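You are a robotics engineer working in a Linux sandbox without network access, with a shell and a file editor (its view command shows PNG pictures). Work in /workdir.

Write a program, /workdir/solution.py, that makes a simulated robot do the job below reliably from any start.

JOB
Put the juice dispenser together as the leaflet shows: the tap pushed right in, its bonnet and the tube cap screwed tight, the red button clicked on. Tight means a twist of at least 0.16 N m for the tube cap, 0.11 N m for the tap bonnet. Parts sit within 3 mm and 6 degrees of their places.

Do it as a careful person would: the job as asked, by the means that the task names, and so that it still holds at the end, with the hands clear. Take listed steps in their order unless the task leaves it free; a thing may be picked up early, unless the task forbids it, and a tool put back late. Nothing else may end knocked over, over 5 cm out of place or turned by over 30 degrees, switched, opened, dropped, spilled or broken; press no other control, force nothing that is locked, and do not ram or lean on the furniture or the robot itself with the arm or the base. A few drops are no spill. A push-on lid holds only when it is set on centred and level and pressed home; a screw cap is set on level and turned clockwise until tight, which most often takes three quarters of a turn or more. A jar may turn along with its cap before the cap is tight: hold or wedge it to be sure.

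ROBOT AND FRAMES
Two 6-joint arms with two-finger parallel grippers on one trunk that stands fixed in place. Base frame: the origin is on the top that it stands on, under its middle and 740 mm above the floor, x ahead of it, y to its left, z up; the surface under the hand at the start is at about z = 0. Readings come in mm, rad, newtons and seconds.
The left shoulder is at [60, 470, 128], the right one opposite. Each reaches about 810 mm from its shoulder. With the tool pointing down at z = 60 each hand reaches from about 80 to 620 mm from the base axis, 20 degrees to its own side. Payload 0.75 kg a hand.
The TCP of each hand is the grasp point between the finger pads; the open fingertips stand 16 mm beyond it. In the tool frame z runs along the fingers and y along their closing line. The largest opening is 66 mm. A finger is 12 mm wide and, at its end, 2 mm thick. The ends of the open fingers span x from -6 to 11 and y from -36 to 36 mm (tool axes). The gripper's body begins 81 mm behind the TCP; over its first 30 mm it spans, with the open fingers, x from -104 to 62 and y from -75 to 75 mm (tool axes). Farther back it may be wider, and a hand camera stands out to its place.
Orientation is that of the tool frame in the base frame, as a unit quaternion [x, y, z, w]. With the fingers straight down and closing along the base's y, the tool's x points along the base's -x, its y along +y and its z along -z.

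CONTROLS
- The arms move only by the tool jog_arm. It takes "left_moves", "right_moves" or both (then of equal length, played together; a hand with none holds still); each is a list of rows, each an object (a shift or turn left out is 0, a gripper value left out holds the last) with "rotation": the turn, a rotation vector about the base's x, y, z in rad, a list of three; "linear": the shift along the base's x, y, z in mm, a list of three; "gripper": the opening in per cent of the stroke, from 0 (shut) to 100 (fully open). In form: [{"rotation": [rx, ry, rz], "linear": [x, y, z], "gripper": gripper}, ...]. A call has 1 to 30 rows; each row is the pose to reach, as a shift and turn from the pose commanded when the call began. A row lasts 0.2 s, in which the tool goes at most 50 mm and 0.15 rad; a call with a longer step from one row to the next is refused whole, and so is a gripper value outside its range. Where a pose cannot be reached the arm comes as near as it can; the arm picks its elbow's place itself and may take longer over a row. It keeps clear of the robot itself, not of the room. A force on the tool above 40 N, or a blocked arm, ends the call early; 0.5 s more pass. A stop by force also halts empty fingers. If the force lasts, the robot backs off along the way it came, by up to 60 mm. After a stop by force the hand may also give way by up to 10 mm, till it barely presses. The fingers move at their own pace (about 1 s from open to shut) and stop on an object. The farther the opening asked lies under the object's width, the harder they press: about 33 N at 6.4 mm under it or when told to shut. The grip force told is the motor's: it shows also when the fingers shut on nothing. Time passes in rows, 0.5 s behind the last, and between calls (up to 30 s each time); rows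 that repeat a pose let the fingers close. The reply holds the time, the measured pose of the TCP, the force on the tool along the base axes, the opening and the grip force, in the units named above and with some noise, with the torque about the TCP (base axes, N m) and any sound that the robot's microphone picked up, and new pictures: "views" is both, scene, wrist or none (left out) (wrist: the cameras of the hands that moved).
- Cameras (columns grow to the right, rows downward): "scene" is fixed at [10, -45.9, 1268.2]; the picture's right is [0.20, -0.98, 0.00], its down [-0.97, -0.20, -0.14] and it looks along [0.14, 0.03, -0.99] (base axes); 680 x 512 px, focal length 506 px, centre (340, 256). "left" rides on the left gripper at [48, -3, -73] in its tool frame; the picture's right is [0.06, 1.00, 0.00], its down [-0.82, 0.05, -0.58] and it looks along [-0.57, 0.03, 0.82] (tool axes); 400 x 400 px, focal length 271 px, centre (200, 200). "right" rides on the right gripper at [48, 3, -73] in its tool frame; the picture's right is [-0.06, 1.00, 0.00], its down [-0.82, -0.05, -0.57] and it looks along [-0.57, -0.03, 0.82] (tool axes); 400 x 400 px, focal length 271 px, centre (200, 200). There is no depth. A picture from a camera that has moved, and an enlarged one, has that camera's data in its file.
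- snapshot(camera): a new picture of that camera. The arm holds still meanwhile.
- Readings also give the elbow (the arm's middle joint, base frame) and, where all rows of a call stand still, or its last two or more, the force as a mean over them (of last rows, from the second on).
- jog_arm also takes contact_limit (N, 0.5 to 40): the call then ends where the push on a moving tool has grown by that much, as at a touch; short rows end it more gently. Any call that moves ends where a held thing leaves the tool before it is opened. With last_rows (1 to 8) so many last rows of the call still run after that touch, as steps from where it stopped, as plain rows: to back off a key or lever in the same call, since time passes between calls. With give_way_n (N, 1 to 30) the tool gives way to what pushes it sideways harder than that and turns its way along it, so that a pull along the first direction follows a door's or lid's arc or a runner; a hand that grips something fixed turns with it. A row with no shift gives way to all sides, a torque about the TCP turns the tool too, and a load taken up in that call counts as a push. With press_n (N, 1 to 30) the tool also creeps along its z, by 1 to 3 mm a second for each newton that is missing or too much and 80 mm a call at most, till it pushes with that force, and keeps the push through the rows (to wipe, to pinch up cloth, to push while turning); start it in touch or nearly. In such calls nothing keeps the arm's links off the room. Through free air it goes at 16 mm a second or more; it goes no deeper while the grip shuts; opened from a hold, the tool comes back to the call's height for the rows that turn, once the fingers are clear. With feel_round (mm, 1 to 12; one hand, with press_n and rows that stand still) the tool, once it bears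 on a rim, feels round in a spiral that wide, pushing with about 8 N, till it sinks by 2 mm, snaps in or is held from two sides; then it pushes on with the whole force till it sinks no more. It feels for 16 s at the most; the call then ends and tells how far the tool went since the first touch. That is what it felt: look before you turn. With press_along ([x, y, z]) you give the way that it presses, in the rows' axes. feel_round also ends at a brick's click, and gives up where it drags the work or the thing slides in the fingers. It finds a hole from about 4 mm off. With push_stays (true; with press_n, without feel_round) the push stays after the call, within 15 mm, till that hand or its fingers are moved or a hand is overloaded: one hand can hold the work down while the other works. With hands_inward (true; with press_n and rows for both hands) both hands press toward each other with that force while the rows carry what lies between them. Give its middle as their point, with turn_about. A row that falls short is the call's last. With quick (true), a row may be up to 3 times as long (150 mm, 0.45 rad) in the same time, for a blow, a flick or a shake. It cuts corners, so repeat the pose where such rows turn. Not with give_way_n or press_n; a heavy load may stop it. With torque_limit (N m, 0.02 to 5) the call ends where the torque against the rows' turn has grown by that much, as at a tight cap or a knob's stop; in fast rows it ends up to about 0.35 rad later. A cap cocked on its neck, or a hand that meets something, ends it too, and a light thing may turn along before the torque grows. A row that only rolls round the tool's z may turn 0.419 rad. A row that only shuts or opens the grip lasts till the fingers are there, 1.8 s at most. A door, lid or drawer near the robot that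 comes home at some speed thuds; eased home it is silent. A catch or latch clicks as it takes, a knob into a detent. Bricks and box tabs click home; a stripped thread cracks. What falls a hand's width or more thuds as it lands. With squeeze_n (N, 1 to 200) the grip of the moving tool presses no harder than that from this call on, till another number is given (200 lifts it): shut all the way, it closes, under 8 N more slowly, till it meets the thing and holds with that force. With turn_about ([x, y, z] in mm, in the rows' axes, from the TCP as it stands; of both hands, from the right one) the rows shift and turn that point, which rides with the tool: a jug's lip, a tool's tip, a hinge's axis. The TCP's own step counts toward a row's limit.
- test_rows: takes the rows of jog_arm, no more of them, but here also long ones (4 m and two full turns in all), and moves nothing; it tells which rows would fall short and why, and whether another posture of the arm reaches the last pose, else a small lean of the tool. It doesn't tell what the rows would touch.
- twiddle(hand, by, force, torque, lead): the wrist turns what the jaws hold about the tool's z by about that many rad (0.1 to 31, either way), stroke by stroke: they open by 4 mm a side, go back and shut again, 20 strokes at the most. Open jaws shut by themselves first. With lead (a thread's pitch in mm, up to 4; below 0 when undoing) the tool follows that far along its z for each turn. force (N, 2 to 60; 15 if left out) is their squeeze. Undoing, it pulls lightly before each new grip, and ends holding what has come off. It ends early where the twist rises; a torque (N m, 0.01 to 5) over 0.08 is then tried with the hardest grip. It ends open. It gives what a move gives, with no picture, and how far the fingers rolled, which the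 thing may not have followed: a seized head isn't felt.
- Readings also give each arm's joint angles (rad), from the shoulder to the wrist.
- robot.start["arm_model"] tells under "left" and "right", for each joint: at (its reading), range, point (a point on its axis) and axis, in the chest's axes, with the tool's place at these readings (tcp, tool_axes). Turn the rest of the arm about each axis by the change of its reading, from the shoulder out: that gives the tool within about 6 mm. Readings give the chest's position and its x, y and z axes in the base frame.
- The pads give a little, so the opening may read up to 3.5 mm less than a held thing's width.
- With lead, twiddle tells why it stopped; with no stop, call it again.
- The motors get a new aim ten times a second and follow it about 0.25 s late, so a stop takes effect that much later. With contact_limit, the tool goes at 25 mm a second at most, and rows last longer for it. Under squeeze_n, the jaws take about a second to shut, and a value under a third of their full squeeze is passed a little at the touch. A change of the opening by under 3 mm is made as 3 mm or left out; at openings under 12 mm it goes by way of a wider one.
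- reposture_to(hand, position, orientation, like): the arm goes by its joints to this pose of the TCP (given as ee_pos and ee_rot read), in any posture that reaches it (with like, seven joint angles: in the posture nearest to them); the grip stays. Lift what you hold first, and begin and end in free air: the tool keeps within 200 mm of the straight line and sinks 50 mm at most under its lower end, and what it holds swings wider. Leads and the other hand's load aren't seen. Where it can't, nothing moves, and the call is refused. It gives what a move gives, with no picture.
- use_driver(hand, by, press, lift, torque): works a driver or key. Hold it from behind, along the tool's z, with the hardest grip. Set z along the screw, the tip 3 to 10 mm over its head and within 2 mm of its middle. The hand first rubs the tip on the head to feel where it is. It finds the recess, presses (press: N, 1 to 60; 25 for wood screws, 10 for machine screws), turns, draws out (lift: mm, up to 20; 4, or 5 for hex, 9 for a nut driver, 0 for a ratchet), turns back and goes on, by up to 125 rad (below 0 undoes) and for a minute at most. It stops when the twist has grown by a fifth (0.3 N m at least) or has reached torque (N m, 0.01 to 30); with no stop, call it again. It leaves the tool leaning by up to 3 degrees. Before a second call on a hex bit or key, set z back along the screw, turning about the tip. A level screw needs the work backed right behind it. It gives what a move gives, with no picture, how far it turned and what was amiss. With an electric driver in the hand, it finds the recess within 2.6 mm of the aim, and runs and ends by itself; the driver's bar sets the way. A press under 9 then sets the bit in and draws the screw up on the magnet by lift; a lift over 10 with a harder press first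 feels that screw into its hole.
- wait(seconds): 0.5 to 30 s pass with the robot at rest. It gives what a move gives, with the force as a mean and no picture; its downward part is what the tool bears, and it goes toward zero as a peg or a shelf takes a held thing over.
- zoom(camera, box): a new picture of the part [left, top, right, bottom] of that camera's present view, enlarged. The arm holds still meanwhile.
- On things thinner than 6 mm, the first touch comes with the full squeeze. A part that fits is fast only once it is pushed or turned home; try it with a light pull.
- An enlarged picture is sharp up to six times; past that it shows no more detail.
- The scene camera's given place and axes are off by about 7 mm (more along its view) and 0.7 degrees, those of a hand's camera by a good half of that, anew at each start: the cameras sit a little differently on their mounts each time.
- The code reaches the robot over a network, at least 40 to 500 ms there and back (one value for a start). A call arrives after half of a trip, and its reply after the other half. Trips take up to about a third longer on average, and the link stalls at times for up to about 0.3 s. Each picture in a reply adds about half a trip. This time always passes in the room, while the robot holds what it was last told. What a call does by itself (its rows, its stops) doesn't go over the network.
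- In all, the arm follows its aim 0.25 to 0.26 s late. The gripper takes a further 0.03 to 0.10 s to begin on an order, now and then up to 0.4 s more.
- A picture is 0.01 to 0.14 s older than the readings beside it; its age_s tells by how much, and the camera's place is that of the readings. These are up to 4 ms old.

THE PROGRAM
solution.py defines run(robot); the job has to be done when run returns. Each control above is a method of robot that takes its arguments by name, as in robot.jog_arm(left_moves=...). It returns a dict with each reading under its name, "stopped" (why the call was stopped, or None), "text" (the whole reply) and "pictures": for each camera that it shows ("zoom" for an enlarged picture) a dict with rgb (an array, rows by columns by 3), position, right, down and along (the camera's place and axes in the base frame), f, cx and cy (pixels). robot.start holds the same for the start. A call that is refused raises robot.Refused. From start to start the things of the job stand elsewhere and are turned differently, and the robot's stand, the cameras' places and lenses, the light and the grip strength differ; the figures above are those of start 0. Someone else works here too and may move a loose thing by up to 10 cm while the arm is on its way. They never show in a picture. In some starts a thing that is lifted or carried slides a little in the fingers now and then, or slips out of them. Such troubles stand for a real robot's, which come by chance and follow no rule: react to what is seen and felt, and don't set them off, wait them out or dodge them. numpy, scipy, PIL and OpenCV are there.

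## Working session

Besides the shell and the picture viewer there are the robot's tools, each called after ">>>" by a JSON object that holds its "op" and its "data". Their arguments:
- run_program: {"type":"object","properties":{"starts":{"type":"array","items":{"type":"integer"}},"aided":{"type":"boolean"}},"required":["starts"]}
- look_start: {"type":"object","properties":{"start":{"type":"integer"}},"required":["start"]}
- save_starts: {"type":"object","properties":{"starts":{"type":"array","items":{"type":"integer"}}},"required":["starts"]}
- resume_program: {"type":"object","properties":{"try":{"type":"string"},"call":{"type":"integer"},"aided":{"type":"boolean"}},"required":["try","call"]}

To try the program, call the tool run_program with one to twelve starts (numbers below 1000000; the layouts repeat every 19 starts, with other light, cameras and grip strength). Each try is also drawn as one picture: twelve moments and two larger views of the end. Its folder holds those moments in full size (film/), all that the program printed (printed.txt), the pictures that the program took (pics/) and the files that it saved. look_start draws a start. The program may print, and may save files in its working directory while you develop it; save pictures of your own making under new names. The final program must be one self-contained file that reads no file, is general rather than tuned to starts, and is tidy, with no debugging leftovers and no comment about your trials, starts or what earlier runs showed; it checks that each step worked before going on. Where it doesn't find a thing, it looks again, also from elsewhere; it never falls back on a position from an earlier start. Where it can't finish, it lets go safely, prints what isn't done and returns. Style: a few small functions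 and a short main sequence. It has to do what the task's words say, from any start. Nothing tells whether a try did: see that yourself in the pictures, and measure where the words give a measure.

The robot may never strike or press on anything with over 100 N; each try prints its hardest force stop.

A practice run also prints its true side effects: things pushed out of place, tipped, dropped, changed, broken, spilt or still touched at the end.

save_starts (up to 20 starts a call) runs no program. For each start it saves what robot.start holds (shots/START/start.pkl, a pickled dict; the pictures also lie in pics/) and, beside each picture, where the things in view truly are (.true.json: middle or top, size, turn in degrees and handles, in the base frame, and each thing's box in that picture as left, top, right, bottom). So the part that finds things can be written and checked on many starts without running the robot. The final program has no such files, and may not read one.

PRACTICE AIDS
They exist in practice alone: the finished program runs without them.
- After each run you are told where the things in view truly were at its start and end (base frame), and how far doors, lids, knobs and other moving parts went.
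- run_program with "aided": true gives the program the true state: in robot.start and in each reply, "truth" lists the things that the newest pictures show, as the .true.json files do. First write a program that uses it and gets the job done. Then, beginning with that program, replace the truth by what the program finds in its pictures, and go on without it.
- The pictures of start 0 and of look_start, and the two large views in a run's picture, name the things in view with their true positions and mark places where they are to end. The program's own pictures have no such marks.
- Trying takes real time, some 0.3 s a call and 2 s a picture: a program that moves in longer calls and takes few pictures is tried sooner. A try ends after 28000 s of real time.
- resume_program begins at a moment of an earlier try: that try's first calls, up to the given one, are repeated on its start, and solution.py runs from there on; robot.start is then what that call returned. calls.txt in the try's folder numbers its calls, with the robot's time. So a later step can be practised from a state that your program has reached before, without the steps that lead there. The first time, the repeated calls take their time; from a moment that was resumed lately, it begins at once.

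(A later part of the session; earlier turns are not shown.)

```bash
cd /workdir; cat src/a_geometry.py src/b_parts.py
```

```text
"""Assemble the juice dispenser in the order of its leaflet.

Lengths are in mm and angles in rad. Poses are 4x4 matrices in the base frame.
Things are located by fitting edge models to pictures; the same fits calibrate
the arms and the cameras while the job goes on.
"""
from collections import namedtuple
from contextlib import suppress

import cv2
import numpy as np
from scipy.sparse.csgraph import dijkstra
from scipy.spatial.transform import Rotation

PI = np.pi
X, Y, Z = range(3)
UP = np.array([0, 0, 1.0])


class Trouble(Exception):
    """A step did not work."""


# ---------------------------------------------------------------- poses

def shift(x=0.0, y=0.0, z=0.0):
    pose = np.eye(4)
    pose[:3, 3] = x, y, z
    return pose


def turn(axis, angle):
    """Rotation about a coordinate axis; an array of angles gives an array of poses."""
    i, j = (axis + 1) % 3, (axis + 2) % 3
    pose = np.tile(np.eye(4), np.shape(angle) + (1, 1))
    pose[..., i, i] = pose[..., j, j] = np.cos(angle)
    pose[..., j, i] = np.sin(angle)
    pose[..., i, j] = -np.sin(angle)
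    return pose


inv = np.linalg.inv
norm = np.linalg.norm


def apply(pose, points):
    return points @ np.swapaxes(pose[..., :3, :3], -1, -2) + (pose[..., None, :3, 3] if pose.ndim > 2 else pose[:3, 3])


def to_vector(pose):
    """Shift and rotation vector of a pose."""
    return np.r_[pose[:3, 3], Rotation.from_matrix(pose[:3, :3]).as_rotvec()]


def to_pose(vector):
    pose = shift(*vector[:3])
    pose[:3, :3] = Rotation.from_rotvec(vector[3:]).as_matrix()
    return pose


def nudged(pose, motion):
    """The pose shifted along the base's axes and turned about them at its own origin."""
    return shift(*pose[:3, 3]) @ to_pose(motion) @ shift(*-pose[:3, 3]) @ pose


def adjoint(pose):
    """Carries a small motion from the frame of the pose to its parent frame."""
    rotation = pose[:3, :3]
    return np.block([[rotation, np.cross(pose[:3, 3], rotation.T).T], [np.zeros((3, 3)), rotation]])


def apart(a, b):
    """Distance and angle between two poses."""
    offset = to_vector(inv(a) @ b)
    return norm(offset[:3]), norm(offset[3:])


def between(a, b, length, angle):
    """Poses on the straight way from a to b, ending with b, no farther apart than given."""
    motion = to_vector(inv(a) @ b)
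    count = int(max(norm(motion[:3]) / length, norm(motion[3:]) / angle)) + 1
    return [a @ to_pose(motion * (k + 1) / count) for k in range(count)]


def heading(pose):
    return np.arctan2(pose[1, 0], pose[0, 0])


def circle(count):
    return np.arange(count) * 2 * PI / count


# ---------------------------------------------------------------- arm kinematics

SHOULDER = {1: np.array([60, 470, 128.0]), -1: np.array([60, -470, 128.0])}
UPPER_ARM, FOREARM, HAND = (59.55, 0, 300), 300, 199.7
AXES = (Z, Y, Y, Z, Y, Z)
LOWEST = np.array([-2.9, -1.7, 0.45, -2.9, 0.2, -2.95])
HIGHEST = np.array([2.9, 1.17, 2.9, 2.9, 2.1, 2.95])


def chain(side, q):
    """Frames of the six joints and of the tool; side is 1 for the left arm, -1 for the right."""
    links = (0, 0, 0), UPPER_ARM, (0, 0, FOREARM), (0, 0, 0), (0, 0, 0), (0, 0, HAND)
    pose, frames = shift(*SHOULDER[side]), []
    for j, axis in enumerate(AXES):
        frames.append(pose @ turn(axis, q[..., j] * (-side if axis == Z else 1)))
        pose = frames[-1] @ shift(*links[j])
    return frames + [pose]


def joints_for(side, pose):
    """Inverse kinematics, not a number where the pose is out of reach."""
    wrist = pose[..., :3, 3] - HAND * pose[..., :3, 2] - SHOULDER[side]
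    x, y, z = np.moveaxis(wrist, -1, 0)
    upper, bend = norm(UPPER_ARM), np.arctan2(UPPER_ARM[0], UPPER_ARM[2])
    with np.errstate(invalid='ignore'):
        elbow = np.arccos((x * x + y * y + z * z - upper ** 2 - FOREARM ** 2) / (2 * upper * FOREARM))
    waist = np.arctan2(y, x)
    lean = np.arctan2(np.hypot(x, y), z) - np.arctan2(FOREARM * np.sin(elbow), upper + FOREARM * np.cos(elbow))
    rest = turn(Y, -lean - elbow) @ turn(Z, -waist) @ pose
    return np.stack([-side * waist, lean - bend, elbow + bend,
                     -side * np.arctan2(rest[..., 1, 2], rest[..., 0, 2]),
                     np.arccos(np.clip(rest[..., 2, 2], -1, 1)),
                     -side * np.arctan2(rest[..., 2, 1], -rest[..., 2, 0])], -1)


def outreach(q):
    """How far the wrist is ahead of the shoulder's upright axis, near which the arm cannot follow a path."""
    return UPPER_ARM[X] * np.cos(q[..., 1]) + UPPER_ARM[Z] * np.sin(q[..., 1]) + FOREARM * np.sin(q[..., 1] + q[..., 2])


def slack(q):
    """How far the joints stay from their limits; negative where they cannot be used."""
    return np.nan_to_num(np.minimum(q - LOWEST, HIGHEST - q), nan=-1.0).min(-1)


# ---------------------------------------------------------------- shapes

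class Box:
    """A solid block standing on its centre point; drawn tells which of its edges show."""

    def __init__(self, size, place=np.eye(4), drawn='all'):
        self.half = np.array(size, float) / 2
        self.place, self.drawn, self.solid, self.opaque = place @ shift(z=self.half[Z]), drawn, True, True

    def edges(self, eye, step):
        points, ways = [], []
        for axis in range(3):
            count = max(1, round(2 * self.half[axis] / step))
            for u, v in (-1, -1), (-1, 1), (1, -1), (1, 1):
                edge = np.zeros((count, 3))
                edge[:, axis] = ((np.arange(count) + 0.5) / count * 2 - 1) * 0.95
                edge[:, (axis + 1) % 3], edge[:, (axis + 2) % 3] = u, v
                if self.drawn == 'all' or edge[0, Z] > -1:
                    points.append(edge * self.half)
                    ways.append(np.tile(np.eye(3)[axis], (count, 1)))
        return np.vstack(points), np.vstack(ways)

    def hides(self, eye, rays, grow):
        with np.errstate(all='ignore'):
            a, b = (-self.half - grow - eye) / rays, (self.half + grow - eye) / rays
        return np.maximum(np.minimum(a, b).max(1), 0) < np.minimum(np.maximum(a, b).min(1), 1)

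    def distance(self, points):
        beyond = np.abs(points) - self.half
        return norm(np.maximum(beyond, 0), axis=-1) + np.minimum(beyond.max(-1), 0)


class Tube:
    """A cylinder along z from bottom to top, hollow if it has a bore."""

    def __init__(self, radius, bottom, top, bore=0, place=np.eye(4), drawn='all', opaque=True):
        self.radius, self.bottom, self.top, self.bore = radius, bottom, top, bore
        self.place, self.drawn, self.solid, self.opaque = place, drawn, True, opaque

    def edges(self, eye, step):
        points, ways = [], []
        for radius in filter(None, (self.radius, self.bore)):
            a = circle(max(12, int(2 * PI * radius / step)))
            for z in {'all': (self.bottom, self.top), 'top': (self.top,), 'sides': ()}[self.drawn]:
                points.append(np.c_[radius * np.cos(a), radius * np.sin(a), 0 * a + z])
                ways.append(np.c_[-np.sin(a), np.cos(a), 0 * a])
        count = max(1, int((self.top - self.bottom) / step))
        z = self.bottom + (np.arange(count) + 0.5) / count * (self.top - self.bottom)
        for sign in -1, 1:
            a = np.arctan2(eye[Y], eye[X]) + sign * np.arccos(self.radius / max(norm(eye[:2]), self.radius))
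            points.append(np.c_[0 * z + self.radius * np.cos(a), 0 * z + self.radius * np.sin(a), z])
            ways.append(np.tile([0, 0, 1.0], (count, 1)))
            if norm(eye[:2]) < self.radius + 2:
                points[-1], ways[-1] = points[-1][:0], ways[-1][:0]
        return np.vstack(points), np.vstack(ways)

    def hides(self, eye, rays, grow):
        def within(radius):
            a, b = (rays[:, :2] ** 2).sum(1) + 1e-12, rays[:, :2] @ eye[:2]
            root = np.sqrt(np.maximum(b * b - a * (eye[:2] @ eye[:2] - radius ** 2), 0))
            return (-b - root) / a, (-b + root) / a
        with np.errstate(all='ignore'):
            u, v = (self.bottom - grow - eye[Z]) / rays[:, Z], (self.top + grow - eye[Z]) / rays[:, Z]
        enter, leave = within(self.radius + grow)
        enter = np.maximum(np.maximum(enter, np.minimum(u, v)), 0)
        leave = np.minimum(np.minimum(leave, np.maximum(u, v)), 1)
        first, last = within(max(self.bore - grow, 0))
        return (enter < leave) & ((enter < first) | (leave > last))

    def distance(self, points):
        r, z = norm(points[..., :2], axis=-1), points[..., Z]
        sideways = np.maximum(r - self.radius, self.bore - r) if self.bore else r - self.radius
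        along = np.maximum(z - self.top, self.bottom - z)
        return np.hypot(np.maximum(sideways, 0), np.maximum(along, 0)) + np.minimum(np.maximum(sideways, along), 0)


class Line:
    """Visible edges through the given corners, without a body; dark says that their left side is the darker."""

    def __init__(self, corners, dark=False):
        self.corners, self.dark = np.array(corners, float), dark
        self.place, self.drawn, self.solid, self.opaque = np.eye(4), 'all', False, False

    def edges(self, eye, step):
        points, ways = [], []
        for a, b in zip(self.corners, self.corners[1:]):
            count = max(1, round(norm(b - a) / step))
            points.append(a + (np.arange(count)[:, None] + 0.5) / count * (b - a))
            ways.append(np.tile((b - a) / norm(b - a), (count, 1)))
        return np.vstack(points), np.vstack(ways)


def rectangle(width, depth, z, x=0.0, y=0.0, dark=False):
    return Line([(x + u * width / 2, y + v * depth / 2, z) for u, v in ((-1, -1), (1, -1), (1, 1), (-1, 1), (-1, -1))], dark)


def ring(radius, z, dark=False):
    return Line([(radius * np.cos(a), radius * np.sin(a), z) for a in np.linspace(0, 2 * PI, 13 + int(2 * radius))], dark)


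def hidden(model, eye, points, grow=-0.15):
    """Which points the model hides from the eye, all in the model's frame."""
    result = np.zeros(len(points), bool)
    for shape in model:
        if shape.opaque:
            into = inv(shape.place)
            origin = apply(into, eye)
            result |= shape.hides(origin, apply(into, points) - origin, grow)
    return result


def outline(model, eye, step):
    """Points on the edges that the eye sees, the directions of these edges, and which have a dark side."""
    points, ways, dark = [], [], []
    for shape in model:
        if shape.drawn:
            p, w = shape.edges(apply(inv(shape.place), eye), step)
            points.append(apply(shape.place, p))
            ways.append(w @ shape.place[:3, :3].T)
            dark += [getattr(shape, 'dark', False)] * len(p)
    points, ways = np.vstack(points), np.vstack(ways)
    seen = ~hidden(model, eye, points)
    return points[seen], ways[seen], np.array(dark)[seen]


def distance(model, pose, points):
    return np.min([s.distance(apply(inv(pose @ s.place), points)) for s in model if s.solid], axis=0)


# ---------------------------------------------------------------- the parts
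# A part's origin is the middle of its foot. The stand's lies under its column and
# the tap's where its two axes cross. The front of stand, tank and tap is their -y.

ALONG_Y = turn(X, -PI / 2)
LEANING = shift(y=-96.5) @ turn(X, -PI / 6)
HEXAGON = [np.array([np.cos(a), 0, np.sin(a)]) for a in np.arange(7) * PI / 3 + PI / 6]
SPIGOT_HEIGHT, TAP_OUT = 20.5, 121.5
MODELS = {
    'stand': [Box((147.5, 235.7, 11.2), shift(y=-44.3), 'top'), Tube(71, 11.2, 112), Tube(71, 112, 147, 67, drawn='top'),
              ring(66.9, 112.3), rectangle(93, 59.1, 11.2, y=-122.1, dark=True)]
    + [Box((21.2, 16.2, 23), shift(x, y, 112)) for x in (-28.9, 28.9) for y in (-37.4, 37.4)]
    + [Box((10.8, 43, 23), shift(x, 0, 112)) for x in (-54.1, 54.1)],
    'pan': [Box((90, 56, 1), drawn=None), rectangle(88.6, 55, 15.5), rectangle(79.6, 46, 2.5)]
    + [Box((90, 2, 14), shift(y=y), None) for y in (-26.7, 26.7)]
    + [Box((2, 56, 14), shift(x=x), None) for x in (-43.7, 43.7)],
    'grid': [Box((80, 46, 21), drawn='top')] + [rectangle(4.2, 35, 21, x, dark=True) for x in range(-32, 33, 8)]
    + 2 * [Line([(x, -23, 21), (x, 23, 21)]) for x in (-40, 40)],
    'block': [Box((95, 56, 21), drawn='top')],
    'tank': [Tube(65, 0, 120, 62, drawn='top', opaque=False), Tube(65, 0, 3, opaque=False),
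             Tube(25.3, 3, 21, 21.1, drawn='top', opaque=False),
             Tube(12.9, -87.3, -63, place=shift(z=SPIGOT_HEIGHT) @ ALONG_Y),
             Line([9.9 * c + (0, -87.4, SPIGOT_HEIGHT) for c in HEXAGON], dark=True)],
    'tap': [Tube(12, -16, 22.5), ring(8.3, 23), Tube(5.8, -32, -16), Tube(9.5, 8, 29, place=ALONG_Y), Tube(12.3, 29, 34, place=ALONG_Y),
            Tube(8, 34, 55, place=ALONG_Y, drawn=None), Line([9.3 * c + (0, 54.5, 0) for c in HEXAGON])]
    + [Line([9.3 * c + (0, y, 0) for y in (35, 54)]) for c in HEXAGON[:6]],
    'plunger': [Tube(6.1, 0, 24), Tube(3.5, 24, 49.4), ring(2.8, 50.2)],
    'bonnet': [Tube(16.2, 0, 15.3), ring(4.5, 16)],
    'button': [Tube(11, 0, 13), Tube(8, 13, 16, drawn='top')],
    'tube': [Tube(20, 0, 120, 18.3)],
    'cap': [Tube(24.15, 0, 15.8)],
    'lid': [Tube(67, 7.8, 10), Tube(45, 0, 18, drawn=None), Tube(20, 18, 28, drawn=None, opaque=False), Tube(12.7, 32.5, 46.2)],
    'holder': [Box((110, 80, 22), drawn='top'), Tube(6.6, 21, 22.05, place=shift(-30, -21), drawn='top'),
               Box((20, 8, 7), shift(-28, 27, 22), None)],
    'leaflet': [Box((420, 4, 306), LEANING @ shift(y=2), None), Box((420, 130, 100), shift(y=31), None),
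                Line(apply(LEANING, np.array([(-210, 0, 200), (-210, 0, 0), (210, 0, 0), (210, 0, 200)])))],
    'pole': [Tube(50, 0, 60), Tube(25, 0, 1300)],
    'clutter': [Box((1600, 1600, 130))],
}
WHOLE_TAP = MODELS['tap'] + [Tube(16.2, 11, 26.3), Tube(11, 32, 45), Tube(8, 45, 48, drawn='top')]
# How well the edges of the fainter parts show, compared with those of the others.
CLARITY = {'tank': 0.45, 'bonnet': 0.75, 'tube': 0.75, 'plunger': 0.8, 'tap': 0.85, 'pan': 0.9}
# Moves after which a part looks much as before.
LOOKALIKES = {'grid': [shift(x) for x in (-16, -8, 8, 16)], 'plunger': [shift(z=50) @ turn(X, PI)],
              'tube': [shift(z=120) @ turn(X, PI)]}


def surface_points(model):
    """Points that outline the solid shapes of a model."""
    return np.vstack([apply(s.place, s.edges(np.array([1e3, 0, 0]), 12)[0]) for s in model if s.solid and s.drawn]
                     or [model[1].edges(None, 12)[0]])


SURFACE = {name: surface_points(model) for name, model in MODELS.items()}
EXTENT = {name: norm(points[:, :2], axis=1).max() for name, points in SURFACE.items()}


def dots(width, depth, z, y=0.0, count=4):
    u, v = np.meshgrid(np.linspace(-0.5, 0.5, count), np.linspace(-0.5, 0.5, count))
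    return np.c_[width * u.ravel(), depth * v.ravel() + y, np.full(u.size, z)]


def turns(count, share=1.0):
    return turn(Z, circle(count) * share)


def on_side(radius, length=120):
    """Poses of a cylinder that lies on the table."""
    return turns(36) @ shift(-length / 2, 0, radius) @ turn(Y, PI / 2)


# What is looked for on the table, large things first: in which poses it is tried, and where it shows which colour.
LOOKS = {
    'stand': (turns(90), {'dark': dots(125, 60, 10, -TAP_OUT), 'pale': dots(70, 40, 112)}),
    'leaflet': (turn(Z, np.radians(np.arange(-120, -59))), {'pale': apply(LEANING @ turn(X, PI / 2), dots(400, 80, 0, 50, 6))}),
    'lid': (turns(1), {'dark': dots(12, 12, 46), 'grey': dots(80, 80, 15, count=2)}),
    'block': (turns(24, 0.5), {'blue': dots(82, 44, 21)}),
    'holder': (turns(60), {'wood': dots(96, 66, 22), 'dark': dots(3, 3, 22, -21, 2) + (-30, 0, 0)}),
    'tank': (np.concatenate([turns(48)] + [on_side(65) @ turn(Z, roll) for roll in np.radians(np.linspace(39, -219, 14))]),
             {'dark': dots(12, 10, 26, -77)}),
    'grid': (turns(24, 0.5), {'dark': dots(70, 36, 21)}),
    'pan': (turns(24, 0.5), {'grey': dots(66, 32, 3)}),
    'cap': (turns(1), {'blue': dots(26, 26, 16)}),
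    'tube': (np.r_[turns(1), on_side(20)], {'dark': dots(20, 20, 120)}),
    'tap': (np.concatenate([turns(36) @ shift(z=12.2) @ turn(Y, roll) for roll in (PI / 2, -PI / 2)]),
            {'dark': np.array([(0, 0, -12), (0, 0, 4), (0, 0, 18), (0, 18, 0), (0, 0, -26)]), 'grey': np.array([(0, 43, 0), (0, 50, 0)])}),
    'button': (turns(1), {'red': dots(10, 10, 16)}),
    'bonnet': (turns(1), {'pale': dots(15, 15, 15, count=2)}),
    'plunger': (np.r_[on_side(6.1, 50), shift(z=22) @ on_side(6.1, 50)], {'grey': np.outer([5, 12, 19, 35], UP)}),
}


def from_above(z, tilts, x=2.0):
    """Tool poses that close along y on a point at this height, leaning by the given angles."""
    return np.array([shift(z=z) @ turn(Y, PI + tilt) @ shift(-x, 0, -10) for tilt in tilts])


# A part's width in the fingers, the tool poses that grasp it, and the turns that leave it the same.
Handle = namedtuple('Handle', 'width grasps turns')
TILTS, SLANTS = np.radians([0, 8, -8, 16, -16, 24, -24, 32, -32, 40, -40]), np.radians([50, -50, 62, -62])
TANK_WALL = [side @ shift(y=r) for side in turns(24) for r in (-63.5, 63.5)]
HANDLES = {
    'pan': Handle(56, np.concatenate([shift(x) @ from_above(14.8, TILTS) for x in (0, 20, -20, 32, -32)]), turns(2)),
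    'grid': Handle(46, np.concatenate([shift(x) @ from_above(17, TILTS) for x in (0, 20, -20, 30, -30)]), turns(2)),
    'block': Handle(56, np.concatenate([shift(x) @ from_above(15, TILTS) for x in (0, 5, -5)]), turns(2)),
    'tank': Handle(3, np.concatenate([wall @ from_above(102, TILTS) for wall in TANK_WALL]), turns(1)),
    'tap': Handle(55, np.array([shift(z=-4.5) @ turn(Z, tilt) @ turn(Y, side) @ turn(Z, roll) @ shift(-2.5, 0, -9)
                                for tilt in TILTS for side in (PI / 2, -PI / 2) for roll in (PI / 2, -PI / 2)]), turns(1)),
    'plunger': Handle(7, np.r_[from_above(43, TILTS), from_above(43, SLANTS) @ shift(z=-2)], turns(36)),
    'bonnet': Handle(32.6, from_above(9, TILTS, 0), turns(36)),
    'button': Handle(22, from_above(9, TILTS), turns(36)),
    'tube': Handle(40, from_above(104, TILTS), turns(36)),
    'cap': Handle(48.6, from_above(9, TILTS, 0), turns(36)),
    'lid': Handle(25.4, from_above(39.5, TILTS), turns(36)),
}
# These grasps serve only to move the tap and a fallen plunger about on the table, and to stand a fallen tube or tank up.
SPARE_HANDLES = {
    'tap': [Handle(width, np.concatenate([place @ turn(Y, side) @ turn(Z, across) @ half @ from_above(0, TILTS)
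                                          for side in (PI / 2, -PI / 2) for half in turns(2)]), turns(1))
            for width, place, across in ((11.6, shift(z=-25), 0), (18, shift(y=46), PI / 2))],
    'plunger': [Handle(12.2, from_above(12, [PI / 2, -PI / 2]) @ shift(z=-2), turns(36))],
    'tank': [Handle(3, np.concatenate([wall @ from_above(105, np.radians([55, -55])) for wall in TANK_WALL]), turns(1))],
    'tube': [Handle(40, from_above(70, np.radians([35, -35, 45, -45, 55, -55])), turns(36))],
}
```

```bash
cd /workdir; cat src/c_vision.py
```

```text
# ---------------------------------------------------------------- pictures

# Where a picture was taken from: the arm's side, its joints, and the camera's pose in the tool frame.
Stance = namedtuple('Stance', 'side q mount')


class View:
    """A picture from a hand's camera."""

    def __init__(self, picture, arm):
        self.rgb, self.f = picture['rgb'], picture['f']
        self.centre = np.array([picture['cx'], picture['cy']]) - 0.5
        self.size = np.array(self.rgb.shape[1::-1])
        self.image = cv2.GaussianBlur(16 * np.sqrt(self.rgb.astype(np.float32) + 8), (0, 0), 0.7)
        u, _, v = np.linalg.svd(np.c_[picture['right'], picture['down'], picture['along']])
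        camera = shift(*picture['position'])
        camera[:3, :3] = u @ v
        self.stance = Stance(arm.side, arm.q, inv(arm.reading) @ camera)
        self.mask = np.zeros(self.rgb.shape[:2], np.uint8)
        self.blockers, self.jaws, self.maps, self.table = [], None, None, None

    def pixels(self, points):
        return self.centre + self.f * points[..., :2] / np.maximum(points[..., 2:], 1)

    def rays(self, pixels):
        return np.concatenate([(pixels - self.centre) / self.f, np.ones_like(pixels[..., :1])], -1)

    def cover(self, points):
        """Masks the convex body with these corners, given in the camera's frame."""
        corners = np.clip(self.pixels(points), -1e4, 1e4).astype(np.int32)
        cv2.fillConvexPoly(self.mask, cv2.convexHull(corners), 1)

    def shows(self, points):
        """Which points, in the camera's frame, are in the picture and behind nothing known."""
        uv = self.pixels(points)
        ok = (points[:, Z] > 10) & (uv > 2).all(1) & (uv < self.size - 3).all(1)
        ok[ok] = (self.mask[uv[ok, 1].astype(int), uv[ok, 0].astype(int)] == 0) | (distance(*self.jaws, points[ok]) < 0)
        for model, pose in self.blockers:
            into = inv(pose)
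            ok[ok] = ~hidden(model, into[:3, 3], apply(into, points[ok]), 0.3)
        return ok

    def project(self, model, pose, spacing=4):
        """A model's edge points that show: in its own frame, in the camera's and in the picture, with their normals."""
        own, ways, dark = outline(model, inv(pose)[:3, 3], spacing * max(norm(pose[:3, 3]), 60) / self.f)
        points = apply(pose, own)
        uv, ok = self.pixels(points), self.shows(points)
        along = self.pixels(points + 0.1 * ways @ pose[:3, :3].T) - uv
        lengths = norm(along, axis=1) + 1e-12
        normals = along[:, ::-1] * (-1, 1) / lengths[:, None]
        # An edge that runs away from the camera keeps only as many points as it has room for.
        ok &= np.diff(np.floor(np.cumsum(np.minimum(15 * lengths * np.abs(points[:, Z]) / self.f, 1))), prepend=0) > 0
        return own[ok], points[ok], uv[ok], normals[ok], dark[ok]

    def sample(self, uv):
        uv = uv.astype(np.float32)
        return cv2.remap(self.image, uv[..., 0], uv[..., 1], cv2.INTER_LINEAR, borderMode=cv2.BORDER_REPLICATE)

    def nearest_edges(self, uv, normals, dark, reach):
        """For each point the offset to the likeliest edge along its normal, and a weight."""
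        steps = np.arange(-reach - 1, reach + 1.01, 0.5)
        across = uv[:, None] + steps[:, None] * normals[:, None]
        along = normals[:, None, ::-1] * (1, -1)
        profile = np.mean([self.sample(across + k * along) for k in (-1.5, 0, 1.5)], axis=0)
        rise = profile[:, 2:] - profile[:, :-2]
        slope = norm(rise, axis=2) * ~(dark[:, None] & (rise.sum(2) < 0))
        before, here, after = slope[:, :-2], slope[:, 1:-1], slope[:, 2:]
        merit = ((here >= before) & (here > after)) * here / (here + 12) * np.exp(-1.4 * (steps[2:-2] / reach) ** 2)
        best = np.arange(len(uv)), merit.argmax(1)
        a, b, c = before[best], here[best], after[best]
        offset = steps[2:-2][best[1]] + 0.5 * np.clip(0.5 * (a - c) / np.minimum(a - 2 * b + c, -1e-6), -0.5, 0.5)
        return offset, (merit[best] > 0) * b * b / (b * b + 36)


def edge_maps(image, blur):
    """How clearly each pixel lies on an edge whose normal has one of eight directions."""
    gx, gy = cv2.Sobel(image, cv2.CV_32F, 1, 0) / 8, cv2.Sobel(image, cv2.CV_32F, 0, 1) / 8
    xx, xy, yy = (gx * gx).sum(2), (gx * gy).sum(2), (gy * gy).sum(2)
    maps = []
    for a in circle(16)[:8]:
        energy = np.float32(np.cos(a) ** 2 * xx + np.sin(2 * a) * xy + np.sin(a) ** 2 * yy)
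        clear = (energy / (xx + yy + 1e-3)) ** 4 * energy / (energy + 50)
        maps.append(cv2.GaussianBlur(cv2.dilate(clear, np.ones((3, 3))), (0, 0), blur))
    return maps


def direction_bins(normals):
    return np.round(np.arctan2(normals[:, 1], normals[:, 0]) * 8 / PI).astype(int) % 8


def peaks(scores, count, spacing):
    scores = scores.copy()
    for _ in range(count):
        v, u = np.unravel_index(scores.argmax(), scores.shape)
        yield u, v, scores[v, u]
        scores[max(0, v - spacing):v + spacing + 1, max(0, u - spacing):u + spacing + 1] = -np.inf


def likely_shifts(view, model, pose, radius):
    """The picture shifts within the radius at which the model's outline matches best."""
    _, _, uv, normals, _ = view.project(model, pose, 6)
    if view.maps is None:
        view.maps = [np.where(view.mask, 0.15, m) for m in edge_maps(view.image, 1.5)]
    maps = [np.pad(m, radius, constant_values=0.15) for m in view.maps]
    scores = np.zeros((2 * radius + 1, 2 * radius + 1))
    for (u, v), k in zip(np.round(uv).astype(int), direction_bins(normals)):
        scores += maps[k][v:v + 2 * radius + 1, u:u + 2 * radius + 1]
    return [np.array([u, v]) - radius for u, v, _ in peaks(scores, 3, 4)]


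SIZE_ERROR = 0.2


class Fit:
    """A model's pose in the camera's frame, refined on the picture's edges from an uncertain guess."""

    def __init__(self, view, model, guess, covariance, start, reach, jump=None):
        self.pose, self.score, self.count, self.surprise, self.settled = start, 0.0, 0, 0.0, False
        prior = inv(covariance)
        for radius in [r for r in (12, 9, 7, 5, 4, 3) if r <= reach] + [2.5, 2, 1.5]:
            own, points, uv, normals, dark = view.project(model, self.pose)
            if len(uv) < 10:
                return
            slope = np.c_[normals, -(normals * points[:, :2]).sum(1) / points[:, Z]] * view.f / points[:, Z:]
            slope = slope @ self.pose[:3, :3]
            jacobian = np.c_[slope, np.cross(own, slope)]
            if jump is None:
                offset, weight = view.nearest_edges(uv, normals, dark, radius)
            else:
                offset, weight, jump = normals @ jump, np.full(len(uv), 0.03), None
            misfit = offset * (weight[0] != 0.03)
            depth = np.r_[own.mean(0) - inv(self.pose)[:3, 3], 0, 0, 0] * SIZE_ERROR * view.f / norm(uv.std(0)) / points[:, Z].mean()
            for _ in range(4):
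                weighted = jacobian.T * (weight / (1 + (misfit / (0.4 * radius)) ** 2) ** 2)
                damped = np.linalg.solve(np.eye(6) + weighted @ jacobian @ np.outer(depth, depth), weighted)
                information, pull = damped @ jacobian, damped @ offset
                step = np.linalg.solve(information + prior, pull - prior @ to_vector(inv(guess) @ self.pose))
                misfit = offset - jacobian @ step
            self.pose = self.pose @ to_pose(step)
        self.information, self.pull = information, pull - information @ step
        self.count, self.score = len(uv), float(np.mean(weight * np.exp(-misfit ** 2)))
        error = to_vector(inv(guess) @ self.pose)
        self.surprise = float(np.sqrt(error @ prior @ error))

    def merit(self):
        return self.score * np.exp(-0.008 * self.surprise ** 2)


def best_fit(view, model, guess, covariance, lever, lookalikes):
    """Fits the model, searching as widely as the covariance of the guess calls for; its turn shows at the lever's end."""
    scatter, scale = guess[:3, :3] @ covariance[:3, :3] @ guess[:3, :3].T, view.f / max(guess[Z, 3], 50)
    radius = int(3 * np.sqrt(scatter[X, X] + scatter[Y, Y]) * scale)
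    fits = [Fit(view, model, guess, covariance, guess, radius)]
    if radius > 5:
        fits += [Fit(view, model, guess, covariance, guess, radius / 3 + 3, jump)
                 for jump in likely_shifts(view, model, guess, min(radius, 90))]
    start, sweep = max(fits, key=Fit.merit).pose, 3 * np.sqrt(covariance[5, 5])
    for yaw in np.linspace(0, sweep, min(int(sweep * lever * scale / 12), 8) + 1)[1:]:
        fits += [Fit(view, model, guess, covariance, start @ turn(Z, sign * yaw), 7) for sign in (-1, 1)]
    start = max(fits, key=Fit.merit).pose
    fits += [Fit(view, model, guess, covariance, start @ move, 5) for move in lookalikes
             if (to_vector(move) ** 2 < 100 * np.diag(covariance)).all()]
    return max(fits, key=Fit.merit)


# ---------------------------------------------------------------- searching a picture

TABLE = np.array([(-60, -600), (700, 600)])


def table_grid(corners, step):
    """Points of the table top between two corners, in rows of rising y."""
    x, y = np.meshgrid(*(np.arange(low, high, step) for low, high in np.transpose(corners)))
    return np.stack([x, y, 0 * x], -1)


def table_in(view, camera):
    """The points of the table top that the view shows from steeply enough."""
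    view.blockers, spots = [], table_grid(TABLE, 20).reshape(-1, 3)
    return spots[view.shows(apply(inv(camera), spots)) & (norm(spots - camera[:3, 3], axis=1) < 1.8 * camera[Z, 3])]


def colour_maps(image, table):
    """How clearly each pixel has each colour, judged against the colour of the table."""
    r, g, b = np.moveaxis(2 * np.log(image / table), -1, 0)
    grey = np.minimum(2 * (b - r) - 0.14, 0.7 - (b - r))
    cues = {'blue': b - r - 0.6, 'red': r - g - 0.35, 'dark': np.minimum(-g - 0.45, 0.6 - np.abs(b - r)),
            'grey': np.minimum(grey, g + 0.55), 'pale': np.minimum(grey, g + 0.2), 'wood': np.minimum(2 * (r - b) - 0.18, g + 0.4)}
    return {name: np.clip(0.5 + 4 * cue, 0, 1) for name, cue in cues.items()}


def tint(view, name, pose):
    """How well the colours fit a thing at this pose in the camera's frame."""
    return np.mean([colour_maps(view.sample(view.pixels(apply(pose, at))[None]), view.table)[colour].mean()
                    for colour, at in LOOKS[name][1].items()])


class Overhead:
    """A view redrawn from straight above, in layers for the heights at which a thing's edges lie."""
    CELL, STOREY, BORDER = 2.0, 8.0, 130

    def __init__(self, view, camera):
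        self.view, self.camera, self.layers = view, camera, {}
        spots = table_in(view, camera)
        view.table = np.median(view.sample(view.pixels(apply(inv(camera), spots))[None])[0], axis=0)
        self.middle = spots.mean(0)
        self.ground = table_grid([spots.min(0)[:2] - 20, spots.max(0)[:2] + 20], self.CELL)

    def layer(self, storey):
        if storey not in self.layers:
            uv = self.view.pixels(apply(inv(self.camera), self.ground + (0, 0, storey * self.STOREY))).astype(np.float32)
            image, seen = self.view.sample(uv), cv2.remap(1 - self.view.mask, uv, None, cv2.INTER_NEAREST)
            maps = {**dict(enumerate(edge_maps(image, 1.0))), **colour_maps(image, self.view.table)}
            self.layers[storey] = {key: np.pad(np.uint8(255 * plane * seen), self.BORDER) for key, plane in maps.items()}
        return self.layers[storey]

    def gather(self, keys, points):
        """For each spot of the table the mean of the named maps at these offsets from it."""
        rows, columns = self.ground.shape[:2]
        storeys = np.round(points[:, Z] / self.STOREY).astype(int)
        slant = (self.camera[:2, 3] - self.middle[:2]) / self.camera[Z, 3]
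        cells = np.round((points[:, :2] + np.outer(storeys * self.STOREY - points[:, Z], slant)) / self.CELL).astype(int)
        total = np.zeros((rows, columns), np.uint16)
        for key, storey, (u, v) in zip(keys, storeys, cells + self.BORDER):
            total += self.layer(storey)[key][v:v + rows, u:u + columns]
        return total / np.float32(255 * len(points))

    def candidates(self, name, disturbed):
        """The likeliest poses of a thing, each after its score; one that has been disturbed may have fallen over."""
        poses, colours = LOOKS[name]
        poses = poses[disturbed | (poses[:, Z, Z] > poses[:, Z, Z].max() - 0.5)]
        best, which = np.zeros(self.ground.shape[:2], np.float32), np.zeros(self.ground.shape[:2], int)
        for k, pose in enumerate(poses):
            eye = apply(inv(shift(*self.middle) @ pose), self.camera[:3, 3])
            points, ways, _ = outline(MODELS[name], eye, 3 + EXTENT[name] / 12)
            points, ways = apply(pose, points), ways @ pose[:3, :3].T
            level = np.abs(ways[:, Z]) < 0.9
            scores = self.gather(direction_bins(ways[level, 1::-1] * (1, -1)), points[level])
            scores *= 0.3 + sum(self.gather([colour] * len(at), apply(pose, at)) for colour, at in colours.items()) / len(colours)
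            which[scores > best], best = k, np.maximum(best, scores)
        return [(score, shift(*self.ground[v, u]) @ poses[which[v, u]]) for u, v, score in peaks(best, 4, 8)]


# ---------------------------------------------------------------- calibration

def spread(sideways, up, tilt, yaw):
    """Covariance of a pose in its own frame."""
    return np.diag(np.square([sideways, sideways, up, tilt, tilt, yaw]))


def on_table(pose, sideways, yaw):
    """Covariance of the pose of a thing that rests on the table, whichever side is up."""
    carry = adjoint(inv(pose) @ shift(*pose[:3, 3]))
    return carry @ spread(sideways, 0.4, 0.004, yaw) @ carry.T


class Survey:
    """Least squares over all sightings for joint offsets, camera mounts and resting things.

    The unknowns are six joint offsets and six mount errors for each arm,
    and six more for each place at which a thing has rested.
    """
    SIGMA = np.array(2 * ([0.02, 0.02, 0.02, 0.06, 0.05, 0.01] + [4] * 3 + [0.007] * 3))
    CAMERA_NOISE, MODEL_NOISE = spread(0.5, 0.5, 0.002, 0.002), spread(0.2, 0.5, 0.004, 0.003)

    def __init__(self):
        self.errors, self.covariance = np.zeros(24), np.diag(self.SIGMA ** 2)
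        self.places, self.priors, self.sightings = [], [], []

    def offsets(self, side):
        return self.errors[6 - 6 * side:][:6]

    def mount(self, stance):
        return stance.mount @ to_pose(self.errors[12 - 6 * stance.side:][:6])

    def camera(self, stance):
        """The camera's pose, and how it moves with the calibration errors."""
        side, first, jacobian = stance.side, 6 - 6 * stance.side, np.zeros((6, 24))
        frames = chain(side, stance.q + self.offsets(side))
        pose = frames[-1] @ self.mount(stance)
        for j, axis in enumerate(AXES):
            jacobian[:, first + j] = adjoint(inv(pose) @ frames[j])[:, 3 + axis] * (-side if axis == Z else 1)
        jacobian[:, first + 6:first + 12] = np.eye(6)
        return pose, jacobian

    def add_place(self, pose, covariance):
        self.places.append(pose)
        self.priors.append((pose, inv(covariance)))
        self.covariance = np.pad(self.covariance, (0, 6))
        self.covariance[-6:, -6:] = covariance
        return len(self.places) - 1

    def linearise(self, stance, pose):
        """A pose as the camera should see it, how that moves with the errors and the pose, and the noise left over."""
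        camera, jacobian = self.camera(stance)
        pose = inv(camera) @ pose
        carry = adjoint(inv(pose))
        return pose, np.c_[-carry @ jacobian, np.eye(6)], carry @ self.CAMERA_NOISE @ carry.T + self.MODEL_NOISE

    def predict(self, stance, place):
        """A place as the camera should see it, with its covariance."""
        pose, jacobian, noise = self.linearise(stance, self.places[place])
        unknowns = np.r_[0:24, 24 + 6 * place:30 + 6 * place]
        return pose, jacobian @ self.covariance[np.ix_(unknowns, unknowns)] @ jacobian.T + noise

    def preview(self, stance, pose):
        """The same for a pose that is taken to be exact."""
        pose, jacobian, noise = self.linearise(stance, pose)
        return pose, jacobian[:, :24] @ self.covariance[:24, :24] @ jacobian[:, :24].T + noise

    def solve(self):
        for _ in range(2):
            size = len(self.covariance)
            normal, pull = np.zeros((size, size)), np.zeros(size)
            normal[:24, :24], pull[:24] = np.diag(self.SIGMA ** -2), -self.errors / self.SIGMA ** 2
            for k, (pose, weight) in enumerate(self.priors):
                own = slice(24 + 6 * k, 30 + 6 * k)
                normal[own, own], pull[own] = weight, -weight @ to_vector(inv(pose) @ self.places[k])
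            for stance, place, fit in self.sightings:
                pose, jacobian, noise = self.linearise(stance, self.places[place])
                unknowns = np.r_[0:24, 24 + 6 * place:30 + 6 * place]
                damp = inv(np.eye(6) + fit.information @ noise)
                weight, error = damp @ fit.information, to_vector(inv(pose) @ fit.pose)
                trust = 1 / (1 + error @ weight @ error / 15) if fit.settled else 1
                normal[np.ix_(unknowns, unknowns)] += trust * jacobian.T @ weight @ jacobian
                pull[unknowns] += trust * jacobian.T @ (weight @ error + damp @ fit.pull)
                fit.settled = True
            self.covariance = inv(normal)
            step = self.covariance @ pull
            self.errors += step[:24]
            self.places = [pose @ to_pose(d) for pose, d in zip(self.places, step[24:].reshape(-1, 6))]
```

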